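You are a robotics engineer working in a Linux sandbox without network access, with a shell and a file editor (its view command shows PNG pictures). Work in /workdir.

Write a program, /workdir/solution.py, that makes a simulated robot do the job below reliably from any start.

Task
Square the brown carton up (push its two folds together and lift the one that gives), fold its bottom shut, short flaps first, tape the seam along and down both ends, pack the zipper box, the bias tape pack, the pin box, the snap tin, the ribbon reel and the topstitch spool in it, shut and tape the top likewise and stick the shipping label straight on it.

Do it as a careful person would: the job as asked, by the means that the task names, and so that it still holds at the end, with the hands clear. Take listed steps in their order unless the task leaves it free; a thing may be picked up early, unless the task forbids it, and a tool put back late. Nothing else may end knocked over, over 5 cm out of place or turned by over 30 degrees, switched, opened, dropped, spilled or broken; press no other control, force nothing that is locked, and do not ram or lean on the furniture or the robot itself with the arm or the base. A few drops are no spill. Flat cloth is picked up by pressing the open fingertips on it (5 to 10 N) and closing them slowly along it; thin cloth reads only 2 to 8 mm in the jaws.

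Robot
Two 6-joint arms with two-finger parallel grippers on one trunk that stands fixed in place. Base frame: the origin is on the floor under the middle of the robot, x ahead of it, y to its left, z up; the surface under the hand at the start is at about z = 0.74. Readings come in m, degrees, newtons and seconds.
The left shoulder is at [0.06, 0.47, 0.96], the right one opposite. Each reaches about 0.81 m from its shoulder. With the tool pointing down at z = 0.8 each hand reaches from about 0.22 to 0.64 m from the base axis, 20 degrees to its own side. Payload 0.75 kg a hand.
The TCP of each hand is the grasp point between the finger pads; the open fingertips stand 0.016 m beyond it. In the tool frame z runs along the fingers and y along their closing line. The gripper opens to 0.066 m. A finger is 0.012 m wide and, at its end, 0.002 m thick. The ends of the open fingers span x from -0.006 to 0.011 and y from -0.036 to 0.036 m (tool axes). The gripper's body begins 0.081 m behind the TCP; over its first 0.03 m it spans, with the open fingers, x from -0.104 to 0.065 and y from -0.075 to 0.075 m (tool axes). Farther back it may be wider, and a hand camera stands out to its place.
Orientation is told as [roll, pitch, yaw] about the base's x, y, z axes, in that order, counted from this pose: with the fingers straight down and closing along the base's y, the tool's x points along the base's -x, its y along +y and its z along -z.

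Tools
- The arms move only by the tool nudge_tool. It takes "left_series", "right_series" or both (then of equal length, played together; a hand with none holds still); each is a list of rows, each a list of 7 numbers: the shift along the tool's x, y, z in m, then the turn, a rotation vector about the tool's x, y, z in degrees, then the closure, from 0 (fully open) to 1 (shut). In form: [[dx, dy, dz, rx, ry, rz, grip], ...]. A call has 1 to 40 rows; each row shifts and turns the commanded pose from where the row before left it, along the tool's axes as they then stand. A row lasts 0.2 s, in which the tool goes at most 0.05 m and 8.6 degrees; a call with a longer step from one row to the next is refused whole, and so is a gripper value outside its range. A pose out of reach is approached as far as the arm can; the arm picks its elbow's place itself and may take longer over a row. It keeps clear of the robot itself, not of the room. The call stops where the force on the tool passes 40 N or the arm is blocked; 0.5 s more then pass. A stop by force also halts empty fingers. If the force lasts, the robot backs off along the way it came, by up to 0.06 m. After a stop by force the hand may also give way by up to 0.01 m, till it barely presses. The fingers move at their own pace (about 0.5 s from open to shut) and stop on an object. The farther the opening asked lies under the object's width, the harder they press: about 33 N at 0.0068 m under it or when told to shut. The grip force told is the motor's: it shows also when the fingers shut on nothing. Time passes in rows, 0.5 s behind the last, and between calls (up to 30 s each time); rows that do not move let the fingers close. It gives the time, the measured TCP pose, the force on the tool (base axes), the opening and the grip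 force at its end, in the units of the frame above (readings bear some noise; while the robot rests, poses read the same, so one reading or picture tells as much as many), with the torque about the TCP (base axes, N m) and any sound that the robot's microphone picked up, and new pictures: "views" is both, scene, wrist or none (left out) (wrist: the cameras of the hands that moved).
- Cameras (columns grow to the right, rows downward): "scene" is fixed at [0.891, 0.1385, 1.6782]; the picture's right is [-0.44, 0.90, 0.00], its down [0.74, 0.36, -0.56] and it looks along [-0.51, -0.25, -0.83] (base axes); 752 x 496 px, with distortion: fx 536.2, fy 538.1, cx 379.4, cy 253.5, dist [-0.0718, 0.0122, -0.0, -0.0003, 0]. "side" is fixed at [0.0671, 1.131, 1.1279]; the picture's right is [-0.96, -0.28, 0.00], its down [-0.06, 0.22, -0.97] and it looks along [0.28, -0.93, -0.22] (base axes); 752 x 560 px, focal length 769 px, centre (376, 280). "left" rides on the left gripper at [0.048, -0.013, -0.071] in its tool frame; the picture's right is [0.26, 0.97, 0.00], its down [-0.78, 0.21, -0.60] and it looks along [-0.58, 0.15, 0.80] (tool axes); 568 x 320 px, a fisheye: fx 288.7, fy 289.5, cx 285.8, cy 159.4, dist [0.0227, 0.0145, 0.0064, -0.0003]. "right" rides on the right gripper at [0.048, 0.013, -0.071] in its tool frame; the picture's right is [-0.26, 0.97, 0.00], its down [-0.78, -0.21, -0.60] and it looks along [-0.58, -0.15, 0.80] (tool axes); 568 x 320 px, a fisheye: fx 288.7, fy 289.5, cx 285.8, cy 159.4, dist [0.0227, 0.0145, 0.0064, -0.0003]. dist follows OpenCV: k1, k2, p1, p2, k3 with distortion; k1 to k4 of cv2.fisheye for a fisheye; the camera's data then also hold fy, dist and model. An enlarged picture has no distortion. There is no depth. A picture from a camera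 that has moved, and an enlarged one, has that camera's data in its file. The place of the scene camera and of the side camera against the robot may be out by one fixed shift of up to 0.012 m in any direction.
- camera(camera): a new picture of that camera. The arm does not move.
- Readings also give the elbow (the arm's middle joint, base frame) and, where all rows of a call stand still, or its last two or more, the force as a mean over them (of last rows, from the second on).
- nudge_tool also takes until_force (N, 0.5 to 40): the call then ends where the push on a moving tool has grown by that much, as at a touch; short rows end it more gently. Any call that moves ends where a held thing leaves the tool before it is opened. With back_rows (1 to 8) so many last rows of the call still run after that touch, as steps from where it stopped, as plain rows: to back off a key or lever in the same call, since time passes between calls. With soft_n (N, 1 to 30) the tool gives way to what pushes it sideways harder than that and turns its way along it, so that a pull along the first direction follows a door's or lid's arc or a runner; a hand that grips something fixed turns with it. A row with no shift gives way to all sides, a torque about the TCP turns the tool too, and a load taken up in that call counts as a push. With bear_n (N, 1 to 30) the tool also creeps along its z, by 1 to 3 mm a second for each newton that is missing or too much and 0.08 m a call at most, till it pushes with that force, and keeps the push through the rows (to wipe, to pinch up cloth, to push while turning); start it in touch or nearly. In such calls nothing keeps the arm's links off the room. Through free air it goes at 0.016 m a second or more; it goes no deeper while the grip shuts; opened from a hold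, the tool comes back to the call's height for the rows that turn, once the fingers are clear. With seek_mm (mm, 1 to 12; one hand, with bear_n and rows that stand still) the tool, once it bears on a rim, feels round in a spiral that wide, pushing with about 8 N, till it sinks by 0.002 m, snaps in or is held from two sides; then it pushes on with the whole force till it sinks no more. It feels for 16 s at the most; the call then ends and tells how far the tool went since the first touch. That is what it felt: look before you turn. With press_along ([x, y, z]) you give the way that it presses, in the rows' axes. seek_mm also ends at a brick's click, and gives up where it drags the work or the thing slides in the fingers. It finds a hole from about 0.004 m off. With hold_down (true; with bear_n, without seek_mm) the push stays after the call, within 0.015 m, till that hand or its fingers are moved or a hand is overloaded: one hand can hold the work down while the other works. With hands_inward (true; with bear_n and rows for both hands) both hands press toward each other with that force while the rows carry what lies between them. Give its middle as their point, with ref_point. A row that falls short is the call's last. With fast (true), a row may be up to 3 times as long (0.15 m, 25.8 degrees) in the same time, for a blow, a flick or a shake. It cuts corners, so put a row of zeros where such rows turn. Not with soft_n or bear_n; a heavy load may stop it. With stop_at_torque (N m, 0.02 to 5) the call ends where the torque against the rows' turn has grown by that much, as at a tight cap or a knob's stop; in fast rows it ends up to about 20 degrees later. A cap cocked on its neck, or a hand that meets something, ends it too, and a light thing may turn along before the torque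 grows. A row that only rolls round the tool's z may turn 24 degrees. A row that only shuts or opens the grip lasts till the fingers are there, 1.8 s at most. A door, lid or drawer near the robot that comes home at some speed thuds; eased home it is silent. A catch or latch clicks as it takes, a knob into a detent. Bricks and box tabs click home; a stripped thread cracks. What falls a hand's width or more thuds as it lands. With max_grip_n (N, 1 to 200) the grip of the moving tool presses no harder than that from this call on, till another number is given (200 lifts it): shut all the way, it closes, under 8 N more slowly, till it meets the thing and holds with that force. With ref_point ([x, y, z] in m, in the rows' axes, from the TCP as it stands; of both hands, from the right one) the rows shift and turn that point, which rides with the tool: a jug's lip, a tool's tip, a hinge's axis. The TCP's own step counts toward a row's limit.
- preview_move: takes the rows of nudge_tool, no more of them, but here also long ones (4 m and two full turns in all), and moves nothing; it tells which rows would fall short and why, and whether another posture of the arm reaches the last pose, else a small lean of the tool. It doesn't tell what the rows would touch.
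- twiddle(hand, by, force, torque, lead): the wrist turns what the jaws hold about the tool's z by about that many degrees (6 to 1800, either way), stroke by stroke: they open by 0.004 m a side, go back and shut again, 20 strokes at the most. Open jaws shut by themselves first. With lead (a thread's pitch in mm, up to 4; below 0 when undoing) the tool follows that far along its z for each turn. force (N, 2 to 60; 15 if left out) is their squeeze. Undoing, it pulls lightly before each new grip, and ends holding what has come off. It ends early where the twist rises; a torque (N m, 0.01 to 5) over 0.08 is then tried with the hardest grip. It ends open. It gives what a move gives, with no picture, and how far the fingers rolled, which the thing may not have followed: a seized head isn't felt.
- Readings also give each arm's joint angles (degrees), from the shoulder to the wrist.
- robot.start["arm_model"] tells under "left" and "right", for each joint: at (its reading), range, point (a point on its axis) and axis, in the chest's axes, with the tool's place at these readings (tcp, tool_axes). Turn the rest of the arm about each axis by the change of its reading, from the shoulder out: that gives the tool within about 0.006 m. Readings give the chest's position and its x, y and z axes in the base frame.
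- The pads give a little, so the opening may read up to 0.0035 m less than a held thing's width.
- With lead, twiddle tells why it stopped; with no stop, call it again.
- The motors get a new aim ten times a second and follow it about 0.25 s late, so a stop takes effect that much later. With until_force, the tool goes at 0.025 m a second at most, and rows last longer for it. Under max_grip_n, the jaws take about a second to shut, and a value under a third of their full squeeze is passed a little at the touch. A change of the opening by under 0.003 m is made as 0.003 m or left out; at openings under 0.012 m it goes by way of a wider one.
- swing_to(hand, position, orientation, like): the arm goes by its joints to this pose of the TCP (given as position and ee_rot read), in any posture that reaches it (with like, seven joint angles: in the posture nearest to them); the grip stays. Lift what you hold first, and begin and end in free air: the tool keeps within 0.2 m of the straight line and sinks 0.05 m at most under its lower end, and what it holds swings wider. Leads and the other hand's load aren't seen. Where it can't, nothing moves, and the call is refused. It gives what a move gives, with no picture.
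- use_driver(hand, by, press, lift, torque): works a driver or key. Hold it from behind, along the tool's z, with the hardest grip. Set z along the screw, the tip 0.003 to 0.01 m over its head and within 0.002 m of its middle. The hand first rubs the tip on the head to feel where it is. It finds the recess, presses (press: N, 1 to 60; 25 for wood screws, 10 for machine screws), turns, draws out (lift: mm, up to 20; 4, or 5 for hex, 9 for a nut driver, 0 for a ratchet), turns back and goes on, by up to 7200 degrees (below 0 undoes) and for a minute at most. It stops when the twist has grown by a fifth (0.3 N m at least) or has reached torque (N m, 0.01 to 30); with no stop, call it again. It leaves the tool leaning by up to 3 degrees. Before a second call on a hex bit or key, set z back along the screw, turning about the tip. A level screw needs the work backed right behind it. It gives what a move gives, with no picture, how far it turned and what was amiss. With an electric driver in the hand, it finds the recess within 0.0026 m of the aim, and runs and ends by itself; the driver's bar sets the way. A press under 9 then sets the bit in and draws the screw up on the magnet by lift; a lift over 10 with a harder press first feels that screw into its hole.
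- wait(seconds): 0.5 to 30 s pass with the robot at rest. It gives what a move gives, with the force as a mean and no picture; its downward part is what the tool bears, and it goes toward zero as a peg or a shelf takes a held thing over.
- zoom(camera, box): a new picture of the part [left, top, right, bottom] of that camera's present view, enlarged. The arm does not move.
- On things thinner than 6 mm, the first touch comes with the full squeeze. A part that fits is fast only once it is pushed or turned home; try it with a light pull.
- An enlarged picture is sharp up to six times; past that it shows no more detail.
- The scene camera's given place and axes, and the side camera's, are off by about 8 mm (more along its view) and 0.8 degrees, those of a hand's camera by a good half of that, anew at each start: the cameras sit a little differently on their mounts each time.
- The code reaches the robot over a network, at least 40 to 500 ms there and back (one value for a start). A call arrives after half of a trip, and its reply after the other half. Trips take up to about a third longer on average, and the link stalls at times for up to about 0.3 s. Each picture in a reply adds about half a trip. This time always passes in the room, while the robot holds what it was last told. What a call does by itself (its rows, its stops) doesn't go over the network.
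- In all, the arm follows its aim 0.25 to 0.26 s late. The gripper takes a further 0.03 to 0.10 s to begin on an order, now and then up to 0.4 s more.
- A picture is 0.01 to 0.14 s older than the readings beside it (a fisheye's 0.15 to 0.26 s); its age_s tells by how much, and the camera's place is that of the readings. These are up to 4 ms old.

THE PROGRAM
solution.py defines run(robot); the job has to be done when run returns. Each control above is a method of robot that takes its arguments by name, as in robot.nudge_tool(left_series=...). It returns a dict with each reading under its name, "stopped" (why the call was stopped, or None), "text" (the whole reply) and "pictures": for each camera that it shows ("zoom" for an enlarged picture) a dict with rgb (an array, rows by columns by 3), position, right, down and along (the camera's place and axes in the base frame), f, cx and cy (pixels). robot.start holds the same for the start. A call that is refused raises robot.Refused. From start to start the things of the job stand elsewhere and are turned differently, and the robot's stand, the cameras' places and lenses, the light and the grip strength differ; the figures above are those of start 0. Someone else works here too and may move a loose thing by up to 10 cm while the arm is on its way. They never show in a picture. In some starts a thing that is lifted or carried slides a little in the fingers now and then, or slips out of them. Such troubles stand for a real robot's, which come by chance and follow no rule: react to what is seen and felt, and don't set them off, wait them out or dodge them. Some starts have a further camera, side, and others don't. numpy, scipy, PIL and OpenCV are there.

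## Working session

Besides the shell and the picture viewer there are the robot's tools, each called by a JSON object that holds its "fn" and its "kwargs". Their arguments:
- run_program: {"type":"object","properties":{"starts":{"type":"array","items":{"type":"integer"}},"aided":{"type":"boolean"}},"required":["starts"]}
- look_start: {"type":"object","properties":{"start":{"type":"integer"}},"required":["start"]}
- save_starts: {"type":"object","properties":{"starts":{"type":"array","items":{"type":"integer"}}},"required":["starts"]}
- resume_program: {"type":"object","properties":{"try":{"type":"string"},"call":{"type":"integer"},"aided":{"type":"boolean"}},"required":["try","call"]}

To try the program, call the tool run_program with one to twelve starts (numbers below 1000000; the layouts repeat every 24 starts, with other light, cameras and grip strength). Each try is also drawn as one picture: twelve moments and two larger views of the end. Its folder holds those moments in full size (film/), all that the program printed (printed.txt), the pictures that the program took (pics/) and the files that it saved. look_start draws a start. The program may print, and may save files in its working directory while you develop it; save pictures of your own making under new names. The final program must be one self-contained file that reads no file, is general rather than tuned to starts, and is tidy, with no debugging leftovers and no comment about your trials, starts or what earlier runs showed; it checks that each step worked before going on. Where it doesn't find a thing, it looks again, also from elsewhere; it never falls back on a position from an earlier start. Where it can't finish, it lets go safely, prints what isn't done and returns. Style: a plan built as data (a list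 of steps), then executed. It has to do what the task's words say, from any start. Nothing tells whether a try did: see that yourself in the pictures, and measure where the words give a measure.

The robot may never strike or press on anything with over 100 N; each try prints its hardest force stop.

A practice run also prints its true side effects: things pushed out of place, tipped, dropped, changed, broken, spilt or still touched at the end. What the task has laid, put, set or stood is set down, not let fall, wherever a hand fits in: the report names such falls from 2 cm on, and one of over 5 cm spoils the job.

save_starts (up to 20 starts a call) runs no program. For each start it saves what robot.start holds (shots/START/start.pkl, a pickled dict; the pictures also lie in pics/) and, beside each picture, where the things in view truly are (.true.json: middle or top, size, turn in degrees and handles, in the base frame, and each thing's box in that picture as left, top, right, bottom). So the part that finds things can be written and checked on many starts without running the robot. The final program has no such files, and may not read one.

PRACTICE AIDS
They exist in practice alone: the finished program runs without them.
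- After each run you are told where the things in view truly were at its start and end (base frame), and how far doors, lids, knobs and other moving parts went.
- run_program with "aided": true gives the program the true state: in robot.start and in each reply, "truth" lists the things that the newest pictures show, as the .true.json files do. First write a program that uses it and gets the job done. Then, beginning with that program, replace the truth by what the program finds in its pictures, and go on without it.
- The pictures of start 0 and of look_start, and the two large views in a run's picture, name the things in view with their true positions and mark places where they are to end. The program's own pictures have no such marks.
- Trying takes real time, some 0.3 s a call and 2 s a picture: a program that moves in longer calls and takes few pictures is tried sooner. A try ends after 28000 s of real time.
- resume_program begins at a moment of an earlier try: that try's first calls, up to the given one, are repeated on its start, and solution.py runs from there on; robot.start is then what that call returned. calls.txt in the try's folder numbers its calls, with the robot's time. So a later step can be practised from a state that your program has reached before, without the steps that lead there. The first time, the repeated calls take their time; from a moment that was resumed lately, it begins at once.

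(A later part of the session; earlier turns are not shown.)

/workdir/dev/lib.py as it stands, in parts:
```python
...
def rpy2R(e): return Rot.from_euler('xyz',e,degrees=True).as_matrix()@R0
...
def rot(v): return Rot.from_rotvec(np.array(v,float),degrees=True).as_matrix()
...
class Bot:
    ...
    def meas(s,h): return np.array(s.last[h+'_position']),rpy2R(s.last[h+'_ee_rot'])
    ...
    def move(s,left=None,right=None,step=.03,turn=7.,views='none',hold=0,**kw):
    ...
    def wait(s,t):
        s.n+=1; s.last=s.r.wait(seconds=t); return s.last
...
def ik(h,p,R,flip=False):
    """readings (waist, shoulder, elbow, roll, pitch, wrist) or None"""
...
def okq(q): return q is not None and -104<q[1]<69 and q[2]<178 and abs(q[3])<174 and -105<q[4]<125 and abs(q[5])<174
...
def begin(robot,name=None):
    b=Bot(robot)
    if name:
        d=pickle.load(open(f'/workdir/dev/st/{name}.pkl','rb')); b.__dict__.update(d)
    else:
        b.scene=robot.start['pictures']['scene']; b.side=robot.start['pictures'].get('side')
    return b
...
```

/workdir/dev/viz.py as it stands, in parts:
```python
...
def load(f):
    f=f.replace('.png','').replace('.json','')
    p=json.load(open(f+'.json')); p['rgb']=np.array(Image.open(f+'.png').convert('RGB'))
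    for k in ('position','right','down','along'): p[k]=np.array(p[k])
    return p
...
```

View /tmp/m.png

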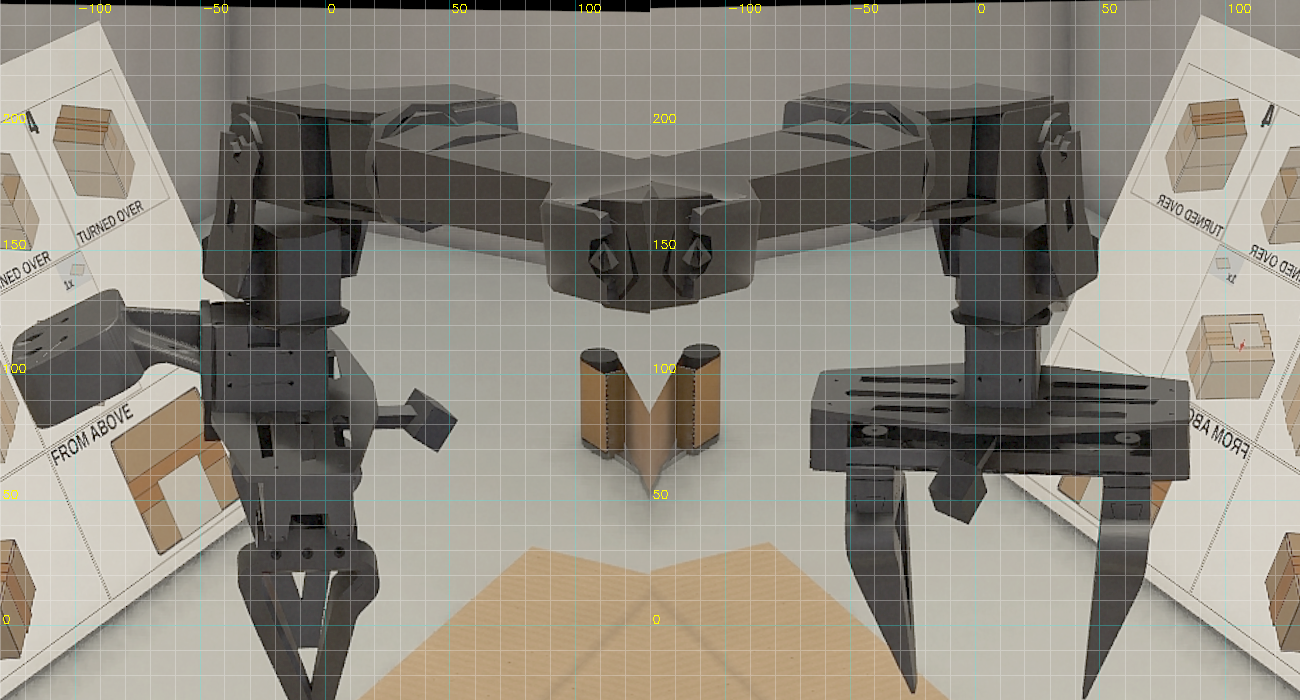

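```bash
cd /workdir; echo ------; cat dev/lib.py; echo ------; cat solution.py; ls runs | tail -5
```

```text
------
import numpy as np, time, os, pickle
from scipy.spatial.transform import Rotation as Rot
R0=np.diag([-1.,1.,-1.])
def rpy2R(e): return Rot.from_euler('xyz',e,degrees=True).as_matrix()@R0
def R2rpy(R): return Rot.from_matrix(R@R0).as_euler('xyz',degrees=True)
def rv(R): return Rot.from_matrix(R).as_rotvec(degrees=True)
def rot(v): return Rot.from_rotvec(np.array(v,float),degrees=True).as_matrix()
def unit(v): v=np.array(v,float); return v/np.linalg.norm(v)
def frame(z,y=None,x=None):
    z=unit(z)
    if y is not None:
        y=np.array(y,float); y=unit(y-z*(y@z)); return np.c_[np.cross(y,z),y,z]
    x=np.array(x,float); x=unit(x-z*(x@z)); return np.c_[x,np.cross(z,x),z]
class Bot:
    def __init__(s,robot):
        s.r=robot; s.last=robot.start; s.n=0
        s.cmd={h:s.meas(h) for h in ('left','right')}
        s.g={'left':0.,'right':0.}
    def meas(s,h): return np.array(s.last[h+'_position']),rpy2R(s.last[h+'_ee_rot'])
    def rep(s,h,tag='',q=False):
        p,R=s.meas(h); c,C=s.cmd[h]
        f=lambda v:','.join('%d'%round(x) for x in v)
        print(f"[{s.n}]{tag} {h[0]} p={f(p*1000)} e={f((p-c)*1000)} r={f(rv(R@C.T))} F={f(s.last[h+'_wrist_force'])} w={s.last[h+'_width']*1000:.0f}"+(f" q={f(s.last[h+'_joint angles'])}" if q else ''))
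    def move(s,left=None,right=None,step=.03,turn=7.,views='none',hold=0,**kw):
        W={h:(w if isinstance(w,list) else [w]) for h,w in (('left',left),('right',right)) if w is not None}
        K=max(len(w) for w in W.values()); P={h:[(*s.cmd[h],s.g[h])] for h in W}
        for k in range(K):
            tg={}
            for h,w in W.items():
                a=P[h][-1]; b=list(w[min(k,len(w)-1)])+[None]*3
                tg[h]=tuple(a[i] if b[i] is None else b[i] for i in range(3))
            n=int(max(1,max(np.ceil(max(np.linalg.norm(tg[h][0]-P[h][-1][0])/step,np.linalg.norm(rv(P[h][-1][1].T@tg[h][1]))/turn)-1e-6) for h in W)))
            for h in W:
                a=P[h][-1]; b=tg[h]; w=rv(a[1].T@b[1])
                for i in range(1,n+1): P[h].append((a[0]+(np.array(b[0])-a[0])*i/n,a[1]@rot(w*i/n),b[2]))
        for h in W: P[h]+= [P[h][-1]]*hold
        N=len(P[h])-1
        for i0 in range(0,N,40):
            i1=min(N,i0+40); args={}
            for h in W:
                args[h+'_series']=[[*map(float,a[1].T@(b[0]-a[0])),*map(float,rv(a[1].T@b[1])),float(b[2])] for a,b in zip(P[h][i0:i1],P[h][i0+1:i1+1])]
            s.last=s.r.nudge_tool(views=views if i1==N else 'none',**args,**kw); s.n+=1
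            for ln in s.last['text'].split('\n'):
                if not any(ln.startswith(k) for k in ('t:','left_','right_','chest','stopped','stops so')) and 'joints allow' not in ln and ln.strip(): print('   NOTE',s.n,ln[:260])
            for h in W: s.cmd[h]=P[h][i1][:2]; s.g[h]=P[h][i1][2]
            if s.last['stopped']:
                print('STOP',s.last['stopped'][:90])
                for h in W: s.cmd[h]=s.meas(h)
                break
        return s.last
    def cam(s,c):
        s.n+=1; return s.r.camera(camera=c)
    def zoom(s,c,b):
        s.n+=1; return s.r.zoom(camera=c,box=[float(v) for v in b])
    def wait(s,t):
        s.n+=1; s.last=s.r.wait(seconds=t); return s.last
SH={'left':np.array([.06,.47,.96]),'right':np.array([.06,-.47,.96])}
def ik(h,p,R,flip=False):
    """readings (waist, shoulder, elbow, roll, pitch, wrist) or None"""
    w=np.array(p)-.2*R[:,2]-SH[h]; az=np.arctan2(w[1],w[0]); r=np.hypot(w[0],w[1]); d=np.hypot(r,w[2])
    a,b=.3059,.3
    if d>a+b-1e-4: return None
    el=np.arccos((d*d-a*a-b*b)/(2*a*b)); up=np.arctan2(r,w[2])-np.arctan2(b*np.sin(el),a+b*np.cos(el))
    F=rot([0,0,np.degrees(az)])@rot([0,np.degrees(up+el),0])
    M=F.T@R
    q5=np.arccos(np.clip(M[2,2],-1,1)); q4=np.arctan2(M[1,2],M[0,2]); q6=np.arctan2(M[2,1],-M[2,0])
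    if flip: q5=-q5; q4=q4-np.pi*np.sign(q4); q6=q6-np.pi*np.sign(q6)
    s=1 if h=='right' else -1
    return np.degrees([s*az,up-.1974,el+.1974,s*q4,q5,s*q6])
def okq(q): return q is not None and -104<q[1]<69 and q[2]<178 and abs(q[3])<174 and -105<q[4]<125 and abs(q[5])<174
def truth(r): return {t['name']:t for t in r.get('truth',[])}
def project(pic,P):
    P=np.atleast_2d(P)-np.array(pic['position']); x=P@np.array(pic['right']); y=P@np.array(pic['down']); z=P@np.array(pic['along'])
    m=pic.get('model'); d=pic.get('dist')
    if m=='fisheye':
        r=np.hypot(x,y)+1e-12; t=np.arctan2(r,z); k=t*(1+d[0]*t**2+d[1]*t**4+d[2]*t**6+d[3]*t**8)/r; x,y=x*k,y*k
    else:
        x,y=x/z,y/z
        if m: r2=x*x+y*y; k=1+d[0]*r2+d[1]*r2*r2; x,y=x*k,y*k
    return np.c_[pic['f']*x+pic['cx'],pic.get('fy',pic['f'])*y+pic['cy']]
def snap(b,P,size=.25,cam='scene'):
    pic=b.scene if cam=='scene' else b.side
    u,v=project(pic,P)[0]; s=size*pic['f']/np.linalg.norm(np.array(P)-pic['position']); H,W=pic['rgb'].shape[:2]
    return b.zoom(cam,[max(0,u-s),max(0,v-s*.66),min(W,u+s),min(H,v+s*.66)])
def angles(r):
    T=truth(r); out=[]
    for n,t in T.items():
        if 'now' in t: out.append(n.replace('brown carton ','').replace(' flap','').replace('bottom','B').replace('top','T')+'=%d'%t['now'])
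    c=T.get('brown carton'); g=T.get('red tape gun')
    print('    truth:',c and (c['centre'],c['yaw'],c['tilt']),' '.join(out), g and ('gun',g['centre'],g['yaw'],g['tilt']))
def begin(robot,name=None):
    b=Bot(robot)
    if name:
        d=pickle.load(open(f'/workdir/dev/st/{name}.pkl','rb')); b.__dict__.update(d)
    else:
        b.scene=robot.start['pictures']['scene']; b.side=robot.start['pictures'].get('side')
    return b
def save(b,name):
    os.makedirs('/workdir/dev/st',exist_ok=True)
    pickle.dump({k:v for k,v in b.__dict__.items() if k not in('r','last')},open(f'/workdir/dev/st/{name}.pkl','wb')); print('SAVED',name,'at call',b.n)
------
import sys
sys.path.insert(0,'/workdir/dev')
from lib import *
def run(robot):
    b=begin(robot)
    P=np.array([.42,.25,.98]); d=P-b.side['position']; a=np.degrees(np.arctan2(d[1],d[0]))
    print(b.side['position'])
    for yaw in (a+90,a):
        b.move(left=(P,rpy2R([0,0,yaw]),0),step=.045,turn=8.5,hold=2); b.rep('left',q=True)
        snap(b,P+[0,0,.1],.2,'side'); snap(b,P+[0,0,.04],.09,'side')
        np.save('pose%d.npy'%b.n,np.c_[b.meas('left')])
014_start23
015_start23
016_start23
017_start23
018_start23
```

```bash
cd /workdir; cat dev/viz.py dev/mont.py; ls shots/23 shots/23/pics; python3 - <<'E'
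import json
d=json.load(open('shots/23/pics/000_scene.true.json'))
print(json.dumps(d)[:5000])
E
```

```text
import sys,json,cv2,numpy as np
sys.path.insert(0,'/workdir/dev')
from lib import *
from PIL import Image
def load(f):
    f=f.replace('.png','').replace('.json','')
    p=json.load(open(f+'.json')); p['rgb']=np.array(Image.open(f+'.png').convert('RGB'))
    for k in ('position','right','down','along'): p[k]=np.array(p[k])
    return p
def rect(pic,o,u,v,ur,vr,res=.0005,grid=.01):
    """plane through o; picture right = u, picture up = v"""
    U=np.arange(ur[0],ur[1],res); V=np.arange(vr[1],vr[0],-res)
    P=np.array(o)+U[None,:,None]*np.array(u)+V[:,None,None]*np.array(v)
    px=project(pic,P.reshape(-1,3)).reshape(len(V),len(U),2).astype(np.float32)
    im=cv2.remap(pic['rgb'],px[...,0],px[...,1],cv2.INTER_LINEAR)
    im=(255*(im/255.)**.7).astype(np.uint8)
    if grid:
        g=im.copy()
        for a in np.arange(np.ceil(ur[0]/grid),ur[1]/grid):
            x=int((a*grid-ur[0])/res); cv2.line(g,(x,0),(x,9999),(255,255,255) if a%5 else (0,255,255),1)
            if a%5==0: cv2.putText(im,'%d'%round(a*grid*1000),(x+2,12),0,.4,(255,255,0));cv2.putText(g,'%d'%round(a*grid*1000),(x+2,12),0,.4,(255,255,0))
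        for a in np.arange(np.ceil(vr[0]/grid),vr[1]/grid):
            y=int((vr[1]-a*grid)/res); cv2.line(g,(0,y),(9999,y),(255,255,255) if a%5 else (0,255,255),1)
            if a%5==0: cv2.putText(im,'%d'%round(a*grid*1000),(2,y-2),0,.4,(255,255,0));cv2.putText(g,'%d'%round(a*grid*1000),(2,y-2),0,.4,(255,255,0))
        im=cv2.addWeighted(im,.75,g,.25,0)
    return im
def show(ims,cols=1,out='/tmp/m.png'):
    W=max(i.shape[1] for i in ims);H=max(i.shape[0] for i in ims); rows=(len(ims)+cols-1)//cols
    o=np.zeros((H*rows,W*cols,3),np.uint8)
    for k,i in enumerate(ims): o[k//cols*H:k//cols*H+i.shape[0],k%cols*W:k%cols*W+i.shape[1]]=i if i.ndim==3 else i[...,None]
    Image.fromarray(o).save(out)
import sys
from PIL import Image
def mont(files,cols=2,w=None,out='/tmp/m.png'):
    ims=[Image.open(f).convert('RGB') for f in files]
    if w: ims=[im.resize((w,int(im.height*w/im.width)),Image.LANCZOS) for im in ims]
    W=max(i.width for i in ims);H=max(i.height for i in ims)
    rows=(len(ims)+cols-1)//cols
    o=Image.new('RGB',(W*cols,H*rows))
    for i,im in enumerate(ims): o.paste(im,((i%cols)*W,(i//cols)*H))
    o.save(out)
if __name__=='__main__':
    mont(sys.argv[3:],int(sys.argv[1]),int(sys.argv[2]))
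shots/23:
pics
start.pkl

shots/23/pics:
000_left.json
000_left.png
000_left.true.json
000_right.json
000_right.png
000_right.true.json
000_scene.json
000_scene.png
000_scene.true.json
000_side.json
000_side.png
000_side.true.json
{"time_s": 0.0, "things": [{"name": "brown carton", "centre": [0.477, -0.055, 0.742], "size": [0.24, 0.101, 0.004], "yaw": -90.0, "tilt": 0, "foot_top_z": [0.74, 0.743]}, {"name": "zipper box", "centre": [0.337, 0.163, 0.754], "size": [0.095, 0.044, 0.028], "yaw": -59.0, "tilt": 0, "foot_top_z": [0.74, 0.768], "box": [340, 186, 358, 219]}, {"name": "brown carton inside", "top": [0.432, -0.055, 0.828], "size": [0.228, 0.158], "yaw": -90.0}, {"name": "bias tape pack", "centre": [0.474, 0.132, 0.751], "size": [0.08, 0.05, 0.022], "yaw": 70.0, "tilt": 0, "foot_top_z": [0.74, 0.762], "box": [372, 211, 409, 242]}, {"name": "pin box", "centre": [0.558, 0.334, 0.752], "size": [0.072, 0.046, 0.024], "yaw": 9.0, "tilt": 0, "foot_top_z": [0.74, 0.764], "box": [436, 179, 466, 201]}, {"name": "snap tin", "centre": [0.445, 0.342, 0.755], "size": [0.054, 0.054, 0.03], "yaw": 91.0, "tilt": 0, "foot_top_z": [0.74, 0.77], "box": [405, 165, 424, 185]}, {"name": "ribbon reel", "centre": [0.467, 0.267, 0.754], "size": [0.054, 0.051, 0.028], "yaw": 104.0, "tilt": 0, "foot_top_z": [0.74, 0.768], "box": [400, 183, 420, 205]}, {"name": "topstitch spool", "centre": [0.377, 0.316, 0.768], "size": [0.04, 0.038, 0.056], "yaw": 40.0, "tilt": 0, "foot_top_z": [0.74, 0.796], "box": [381, 157, 396, 183]}, {"name": "shipping label", "centre": [0.672, 0.21, 0.815], "size": [0.092, 0.114, 0.0], "yaw": -90.0, "tilt": 0, "foot_top_z": [0.814, 0.816], "box": [451, 195, 509, 233]}, {"name": "brown carton left bottom flap", "centre": [0.387, -0.02, 0.749], "handles": [[0.352, -0.047,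 0.75]], "moves": "turns", "axis": [0.0, -1.0, 0.03], "pivot": [0.43, -0.02, 0.749], "now": 0.0, "shut_open": [90.0, 0.0], "box": [294, 229, 362, 286]}, {"name": "brown carton front bottom flap", "centre": [0.383, -0.055, 0.742], "handles": [[0.348, -0.016, 0.742]], "moves": "turns", "axis": [0.0, 1.0, 0.0], "pivot": [0.426, -0.055, 0.742], "now": 0.0, "shut_open": [90.0, 0.0], "box": [293, 229, 331, 287]}, {"name": "brown carton back bottom flap", "centre": [0.383, -0.225, 0.752], "handles": [[0.348, -0.264, 0.752]], "moves": "turns", "axis": [0.0, -1.0, 0.0], "pivot": [0.426, -0.225, 0.752], "now": 0.0, "shut_open": [90.0, 0.0], "box": [224, 273, 323, 373]}, {"name": "brown carton left wall", "centre": [0.477, -0.02, 0.749], "moves": "turns", "axis": [-1.0, 0.0, 0.0], "pivot": [0.477, -0.105, 0.75], "now": 2.0, "shut_open": [90.0, 0.0], "box": [326, 239, 398, 302]}, {"name": "brown carton right bottom flap", "centre": [0.387, -0.26, 0.745], "handles": [[0.352, -0.233, 0.744]], "moves": "turns", "axis": [0.0, 1.0, -0.03], "pivot": [0.43, -0.26, 0.745], "now": -0.0, "shut_open": [90.0, 0.0], "box": [226, 356, 258, 373]}, {"name": "brown carton back wall", "centre": [0.477, -0.225, 0.752], "moves": "turns", "axis": [-1.0, 0.0, 0.0], "pivot": [0.477, -0.345, 0.75], "now": 178.0, "shut_open": [90.0, 0.0], "box": [257, 286, 366, 398]}, {"name": "brown carton right wall", "centre": [0.477, -0.26, 0.745], "moves": "turns", "axis": [-1.0, 0.0, 0.0], "pivot": [0.477, -0.175, 0.743], "now": 2.0, "shut_open": [90.0, 0.0], "box": [261, 377, 302, 398]}]}
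```

```bash
cd /workdir; python3 dev/mont.py 2 752 shots/23/pics/000_scene.png shots/23/pics/000_side.png shots/23/pics/000_left.png shots/23/pics/000_right.png; ls dev/st; ls runs/016_start23 runs/016_start23/pics; cat runs/016_start23/printed.txt | tail -40
```

```text
bent.pkl
bent1.pkl
bent2.pkl
in.pkl
push.pkl
push2.pkl
scan.pkl
sq30.pkl
sq90.pkl
runs/016_start23:
calls.txt
film
film.png
pics
printed.txt
solution.py

runs/016_start23/pics:
000_left.json
000_left.png
000_right.json
000_right.png
000_scene.json
000_scene.png
000_side.json
000_side.png
003_right.json
003_right.png
003_scene.json
003_scene.png
004_scene.json
004_scene.png
005_scene.json
005_scene.png
006_scene.json
006_scene.png
007_right.json
007_right.png
007_scene.json
007_scene.png
010_scene.json
010_scene.png
[2] l p=476,-60,772 e=5,-3,20 r=-1,-1,0 F=-5,7,12 w=0
[2] r p=314,-210,765 e=2,5,7 r=1,-1,0 F=1,1,1 w=0
[3] r p=340,-214,762 e=-4,2,4 r=1,0,0 F=-6,-4,2 w=0
    truth: ([0.483, -0.061, 0.742], -89.0, 0) left wall=2 back B=0 right B=0 front B=0 left B=0 front T=0 left T=0 None
[4] r p=354,-216,798 e=-5,-2,-11 r=0,1,0 F=-1,0,-2 w=0
    truth: ([0.484, -0.061, 0.742], -89.0, 0) left wall=2 back B=0 right B=0 front B=0 left B=0 front T=0 left T=0 None
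[5] r p=384,-216,822 e=-5,-1,-7 r=0,1,0 F=-1,0,-3 w=0
    truth: ([0.484, -0.061, 0.742], -89.0, 0) left wall=2 back B=0 front B=0 right B=0 left B=0 front T=0 left T=0 None
[6] r p=418,-213,834 e=-2,2,4 r=1,0,0 F=-4,-3,0 w=0
    truth: ([0.484, -0.061, 0.742], -89.0, 0) left wall=2 back B=0 front B=0 left B=0 front T=0 left T=0 right B=0 None
SAVED bent at call 6
[7] r p=382,-214,872 e=2,1,-8 r=0,1,0 F=3,2,-1 w=0
    truth: ([0.484, -0.061, 0.742], -89.0, 0) left wall=2 front B=0 left B=0 front T=0 left T=0 back B=0 right B=0 None
    truth: ([0.484, -0.062, 0.742], -89.0, 0) left wall=2 front B=0 left B=0 front T=0 left T=0 back B=0 right B=0 None
SAVED bent2 at call 9
```

View /tmp/m.png

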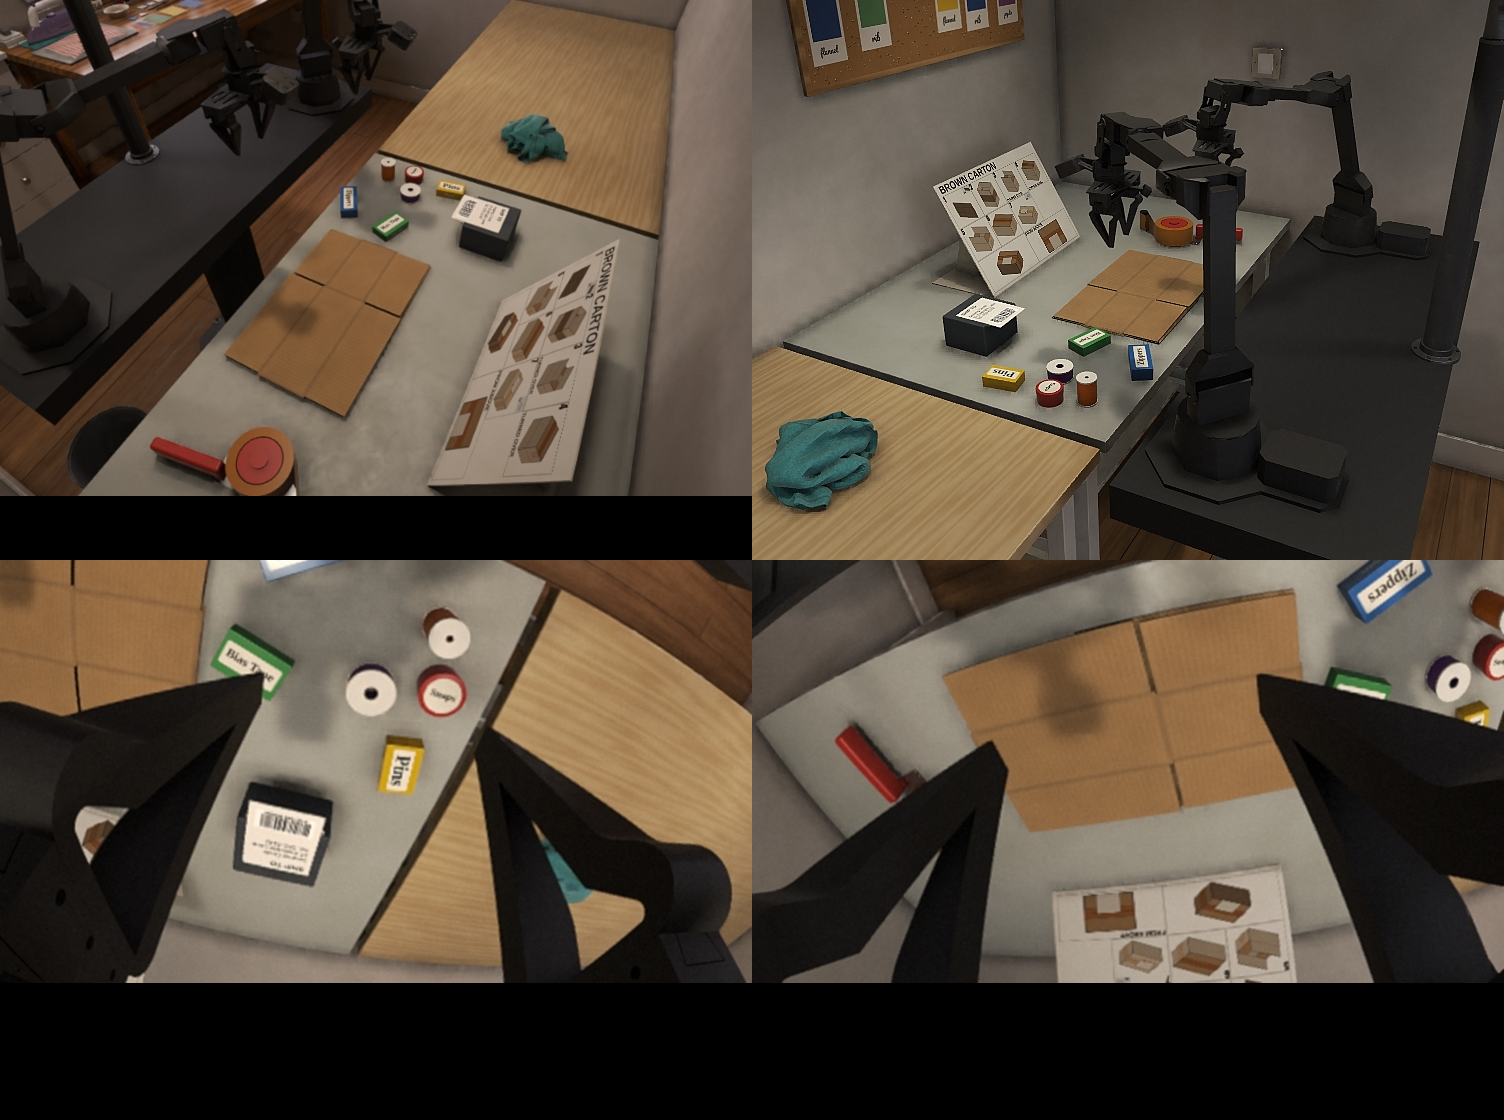

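```bash
cd /workdir; cat > solution.py <<'E'
import sys
sys.path.insert(0,'/workdir/dev')
from lib import *
def run(robot):
    b=begin(robot); rng=np.random.default_rng(1); log=[]
    def rec(kind):
        log.append(dict(kind=kind,t=b.last['t'],**{h:dict(cmd=b.cmd[h],meas=b.meas(h),q=b.last[h+'_joint angles'],F=b.last[h+'_wrist_force'],T=b.last[h+'_wrist_torque']) for h in ('left','right')}))
    def good(h,p,R):
        q=ik(h,p,R); return okq(q) and q[4]>25 and q[2]>20 and abs(q[3])<100 and abs(q[5])<130
    rec('start')
    for k in range(170):
        tg={}
        big=k%8==0
        for h,sg in (('left',1),('right',-1)):
            while True:
                if big:
                    p=np.array([rng.uniform(.3,.52),sg*rng.uniform(.17,.36),rng.uniform(.89,1.05)]); R=rot([sg*rng.uniform(-45,5),rng.uniform(-35,10),0])@rpy2R([0,0,sg*rng.uniform(-70,20)])
                else:
                    s=rng.choice([.002,.005,.012,.025]); p=b.cmd[h][0]+rng.normal(size=3)*s; R=rot(rng.normal(size=3)*s*100*rng.integers(2))@b.cmd[h][1]
                if good(h,p,R) and p[2]>.88 and sg*p[1]>.15 and p[0]<.55: break
            tg[h]=(p,R,1.)
        b.move(**tg,step=.04,turn=8); rec('big' if big else 'small')
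        if k%10==3: b.wait(1.5); rec('wait')
    pickle.dump(log,open('servo.pkl','wb'))
    print(b.last['text'])
E
```

```text
(no output)
```

{"fn": "run_program", "kwargs": {"starts": [23,7]}}

```text
start 23: the program ran to its end; ended at 238 s after 187 calls; force stops 0; side effects: none; picture: runs/019_start23/film.png
truly, at the start (base frame, m): brown carton middle [0.477, -0.055, 0.742], turned -90.0 degrees; zipper box middle [0.337, 0.163, 0.754], turned -59.0 degrees; brown carton inside top [0.432, -0.055, 0.828], turned -90.0 degrees; bias tape pack middle [0.474, 0.132, 0.751], turned 70.0 degrees; pin box middle [0.558, 0.334, 0.752], turned 9.0 degrees; snap tin middle [0.445, 0.342, 0.755], turned 91.0 degrees; ribbon reel middle [0.467, 0.267, 0.754], turned 104.0 degrees; topstitch spool middle [0.377, 0.316, 0.768], turned 40.0 degrees; shipping label middle [0.672, 0.21, 0.815], turned -90.0 degrees; brown carton left bottom flap middle [0.387, -0.02, 0.749], turned to 0.0 degrees (shut 90.0, open 0.0); brown carton front bottom flap middle [0.383, -0.055, 0.742], turned to 0.0 degrees (shut 90.0, open 0.0); brown carton back bottom flap middle [0.383, -0.225, 0.752], turned to 0.0 degrees (shut 90.0, open 0.0); brown carton left wall middle [0.477, -0.02, 0.749], turned to 2.0 degrees (shut 90.0, open 0.0); brown carton right bottom flap middle [0.387, -0.26, 0.745], turned to -0.0 degrees (shut 90.0, open 0.0); brown carton back wall middle [0.477, -0.225, 0.752], turned to 178.0 degrees (shut 90.0, open 0.0); brown carton right wall middle [0.477, -0.26, 0.745], turned to 2.0 degrees (shut 90.0, open 0.0)
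truly, at the end (base frame, m): brown carton middle [0.477, -0.055, 0.742], turned -90.0 degrees; zipper box middle [0.337, 0.163, 0.754], turned -59.0 degrees; brown carton inside top [0.432, -0.055, 0.828], turned -90.0 degrees; bias tape pack middle [0.474, 0.132, 0.751], turned 70.0 degrees; pin box middle [0.558, 0.334, 0.752], turned 9.0 degrees; snap tin middle [0.445, 0.342, 0.755], turned 91.0 degrees; ribbon reel middle [0.467, 0.267, 0.754], turned 104.0 degrees; topstitch spool middle [0.377, 0.316, 0.768], turned 40.0 degrees; shipping label middle [0.672, 0.21, 0.815], turned -90.0 degrees; brown carton back bottom flap middle [0.383, -0.225, 0.752], turned to 0.0 degrees (shut 90.0, open 0.0); brown carton back wall middle [0.477, -0.225, 0.752], turned to 178.0 degrees (shut 90.0, open 0.0); brown carton right bottom flap middle [0.387, -0.26, 0.745], turned to -0.0 degrees (shut 90.0, open 0.0); brown carton right wall middle [0.477, -0.26, 0.745], turned to 2.0 degrees (shut 90.0, open 0.0); brown carton back top flap middle [0.571, -0.225, 0.752], turned to 0.0 degrees (shut 90.0, open 0.0); brown carton front bottom flap middle [0.383, -0.055, 0.742], turned to 0.0 degrees (shut 90.0, open 0.0); brown carton right top flap middle [0.567, -0.26, 0.745], turned to -0.0 degrees (shut 90.0, open 0.0)
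truly, parts that move: brown carton left bottom flap turns from 90 (shut) to 0 (open) degrees: 0 at the start, 0 to 0 on the way, 0 at the end; brown carton front bottom flap turns from 90 (shut) to 0 (open) degrees: 0 at the start, 0 to 0 on the way, 0 at the end; brown carton back bottom flap turns from 90 (shut) to 0 (open) degrees: 0 at the start, 0 to 0 on the way, 0 at the end; brown carton left wall turns from 90 (shut) to 0 (open) degrees: 2 at the start, 2 to 2 on the way, 2 at the end; brown carton right bottom flap turns from 90 (shut) to 0 (open) degrees: -0 at the start, -0 to -0 on the way, -0 at the end; brown carton back wall turns from 90 (shut) to 0 (open) degrees: 178 at the start, 178 to 178 on the way, 178 at the end; brown carton right wall turns from 90 (shut) to 0 (open) degrees: 2 at the start, 2 to 2 on the way, 2 at the end; brown carton back top flap turns from 90 (shut) to 0 (open) degrees: 0 at the start, 0 to 0 on the way, 0 at the end
t: 237.8
left_position: [0.3995, 0.3135, 0.9794]
left_ee_rot: [-31.1, -25.7, 14.3]
left_wrist_force: [3.4, -1.2, 0.4]
left_wrist_torque: [-0.02, 0.09, -0.04]
left_width: 0.0
left_gripper_force: 19.1
left_joint angles: [17.2, -14.2, 0.0, 130.3, 29.6, 30.0, 2.8]
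left_elbow: [0.0448, 0.475, 1.2652]
right_position: [0.4305, -0.1932, 0.9843]
right_ee_rot: [46.8, -10.6, -15.5]
right_wrist_force: [-2.2, 0.0, -0.7]
right_wrist_torque: [0.02, -0.03, -0.07]
right_width: 0.0
right_gripper_force: 19.7
right_joint angles: [24.9, 2.6, 0.0, 114.9, 54.8, 35.5, -2.8]
right_elbow: [0.126, -0.439, 1.2569]
left joints allow a turn about the tool's z of: [180.0, -170.0]
right joints allow a turn about the tool's z of: [170.0, -170.0]
chest position: [-0.0001, 0.0001, 0.96]
chest axes: [[1.0, 0.0, 0.0], [0.0, 1.0, 0.0], [0.0, 0.0, 1.0]]

start 7: the program ran to its end; ended at 203 s after 187 calls; force stops 0; side effects: none; picture: runs/019_start7/film.png
truly, at the start (base frame, m): brown carton middle [0.478, -0.144, 0.742], turned -93.0 degrees; zipper box middle [0.344, 0.301, 0.754], turned 162.0 degrees; brown carton inside top [0.433, -0.142, 0.828], turned -93.0 degrees; bias tape pack middle [0.435, 0.075, 0.751], turned -74.0 degrees; pin box middle [0.328, 0.064, 0.752], turned 49.0 degrees; snap tin middle [0.328, 0.21, 0.755], turned 57.0 degrees; ribbon reel middle [0.535, 0.082, 0.754], turned 24.0 degrees; topstitch spool middle [0.458, 0.228, 0.768], turned 10.0 degrees; shipping label middle [0.642, 0.142, 0.815], turned -66.0 degrees; brown carton left bottom flap middle [0.389, -0.105, 0.749], turned to 0.0 degrees (shut 90.0, open 0.0); brown carton front bottom flap middle [0.384, -0.14, 0.742], turned to 0.0 degrees (shut 90.0, open 0.0); brown carton left wall middle [0.479, -0.109, 0.749], turned to 2.0 degrees (shut 90.0, open 0.0); brown carton back bottom flap middle [0.376, -0.309, 0.752], turned to 0.0 degrees (shut 90.0, open 0.0); brown carton back wall middle [0.469, -0.314, 0.752], turned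 to 178.0 degrees (shut 90.0, open 0.0); brown carton left top flap middle [0.569, -0.113, 0.749], turned to 0.0 degrees (shut 90.0, open 0.0); brown carton front top flap middle [0.571, -0.149, 0.742], turned to 0.0 degrees (shut 90.0, open 0.0)
truly, at the end (base frame, m): brown carton middle [0.478, -0.144, 0.742], turned -93.0 degrees; zipper box middle [0.344, 0.301, 0.754], turned 162.0 degrees; brown carton inside top [0.433, -0.142, 0.828], turned -93.0 degrees; bias tape pack middle [0.435, 0.075, 0.751], turned -74.0 degrees; pin box middle [0.328, 0.064, 0.752], turned 49.0 degrees; snap tin middle [0.328, 0.21, 0.755], turned 57.0 degrees; ribbon reel middle [0.535, 0.082, 0.754], turned 24.0 degrees; topstitch spool middle [0.458, 0.228, 0.768], turned 10.0 degrees; shipping label middle [0.642, 0.142, 0.815], turned -66.0 degrees; brown carton front bottom flap middle [0.384, -0.14, 0.742], turned to 0.0 degrees (shut 90.0, open 0.0); brown carton left bottom flap middle [0.389, -0.105, 0.749], turned to 0.0 degrees (shut 90.0, open 0.0); brown carton left wall middle [0.479, -0.109, 0.749], turned to 2.0 degrees (shut 90.0, open 0.0); brown carton back bottom flap middle [0.376, -0.309, 0.752], turned to 0.0 degrees (shut 90.0, open 0.0); brown carton back wall middle [0.469, -0.314, 0.752], turned to 178.0 degrees (shut 90.0, open 0.0); brown carton front top flap middle [0.571, -0.149, 0.742], turned to 0.0 degrees (shut 90.0, open 0.0); brown carton left top flap middle [0.569, -0.113, 0.749], turned to 0.0 degrees (shut 90.0, open 0.0)
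truly, parts that move: brown carton left bottom flap turns from 90 (shut) to 0 (open) degrees: 0 at the start, 0 to 0 on the way, 0 at the end; brown carton front bottom flap turns from 90 (shut) to 0 (open) degrees: 0 at the start, 0 to 0 on the way, 0 at the end; brown carton left wall turns from 90 (shut) to 0 (open) degrees: 2 at the start, 2 to 2 on the way, 2 at the end; brown carton back bottom flap turns from 90 (shut) to 0 (open) degrees: 0 at the start, 0 to 0 on the way, 0 at the end; brown carton back wall turns from 90 (shut) to 0 (open) degrees: 178 at the start, 178 to 178 on the way, 178 at the end; brown carton left top flap turns from 90 (shut) to 0 (open) degrees: 0 at the start, 0 to 0 on the way, 0 at the end; brown carton front top flap turns from 90 (shut) to 0 (open) degrees: 0 at the start, 0 to 0 on the way, 0 at the end; brown carton back top flap turns from 90 (shut) to 0 (open) degrees: 0 at the start, 0 to 0 on the way, 0 at the end
t: 202.9
left_position: [0.4013, 0.3125, 0.9763]
left_ee_rot: [-31.0, -25.4, 14.6]
left_wrist_force: [4.2, 0.7, 0.6]
left_wrist_torque: [-0.04, 0.14, -0.05]
left_width: 0.0
left_gripper_force: 26.0
left_joint angles: [17.3, -13.5, 0.0, 130.1, 29.5, 29.7, 3.3]
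left_elbow: [0.048, 0.4742, 1.2659]
right_position: [0.429, -0.1905, 0.9857]
right_ee_rot: [47.2, -10.8, -15.5]
right_wrist_force: [-3.1, -3.0, 0.1]
right_wrist_torque: [0.01, -0.02, -0.06]
right_width: 0.0
right_gripper_force: 24.5
right_joint angles: [25.4, 2.4, 0.0, 115.0, 55.2, 35.0, -2.9]
right_elbow: [0.125, -0.4391, 1.2572]
left joints allow a turn about the tool's z of: [180.0, -170.0]
right joints allow a turn about the tool's z of: [170.0, -170.0]
chest position: [0.0001, -0.0002, 0.9599]
chest axes: [[1.0, 0.0, 0.0], [0.0, 1.0, 0.0], [0.0, 0.0, 1.0]]
```

```bash
cd /workdir; ls -la --time-style=full-iso runs/019_start23/{solution.py,servo.pkl,film.png} runs/019_start7/{solution.py,servo.pkl,film.png}; cat > dev/servo_fit.py <<'E'
import sys; sys.path.insert(0,'/workdir/dev')
from lib import *
import matplotlib; matplotlib.use('Agg')
import matplotlib.pyplot as plt
fig,ax=plt.subplots(4,6,figsize=(18,10))
for i,(run,h) in enumerate([(r,h) for r in ('019_start23','019_start7') for h in ('left','right')]):
    L=pickle.load(open(f'/workdir/runs/{run}/servo.pkl','rb'))
    qc=np.array([ik(h,*l[h]['cmd']) for l in L]); qm=np.array([ik(h,*l[h]['meas']) for l in L]); qr=np.array([np.delete(l[h]['q'],2) for l in L])
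    print(run,h,'ik-vs-read',np.round((qm-qr).mean(0),2),np.round((qm-qr).std(0),2))
    e=qm-qc; dq=np.diff(qm,axis=0); w=np.array([l['kind']=='wait' for l in L[1:]])
    print('   wait drift',np.round(np.abs(dq[w]).mean(0),3))
    for j in range(6):
        ax[i,j].scatter(np.clip(dq[:,j],-6,6),e[1:,j],s=8,c=np.arange(len(dq))); ax[i,j].grid()
plt.tight_layout(); plt.savefig('/tmp/m.png',dpi=80)
E
python3 dev/servo_fit.py
```

```text
-rw-r--r-- 1 agent agent 1486639 1970-01-01 00:00:00.000000000 +0000 runs/019_start23/film.png
-rw-r--r-- 1 agent agent  173384 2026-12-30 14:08:24.738656696 +0000 runs/019_start23/servo.pkl
-rw-r--r-- 1 agent agent    1296 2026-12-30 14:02:48.247935587 +0000 runs/019_start23/solution.py
-rw-r--r-- 1 agent agent 1453346 1970-01-01 00:00:00.000000000 +0000 runs/019_start7/film.png
-rw-r--r-- 1 agent agent  173384 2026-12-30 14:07:40.897253821 +0000 runs/019_start7/servo.pkl
-rw-r--r-- 1 agent agent    1296 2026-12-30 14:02:48.532172961 +0000 runs/019_start7/solution.pyTraceback (most recent call last):
  File "/workdir/dev/servo_fit.py", line 3, in <module>
    import matplotlib; matplotlib.use('Agg')
    ^^^^^^^^^^^^^^^^^
ModuleNotFoundError: No module named 'matplotlib'
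```

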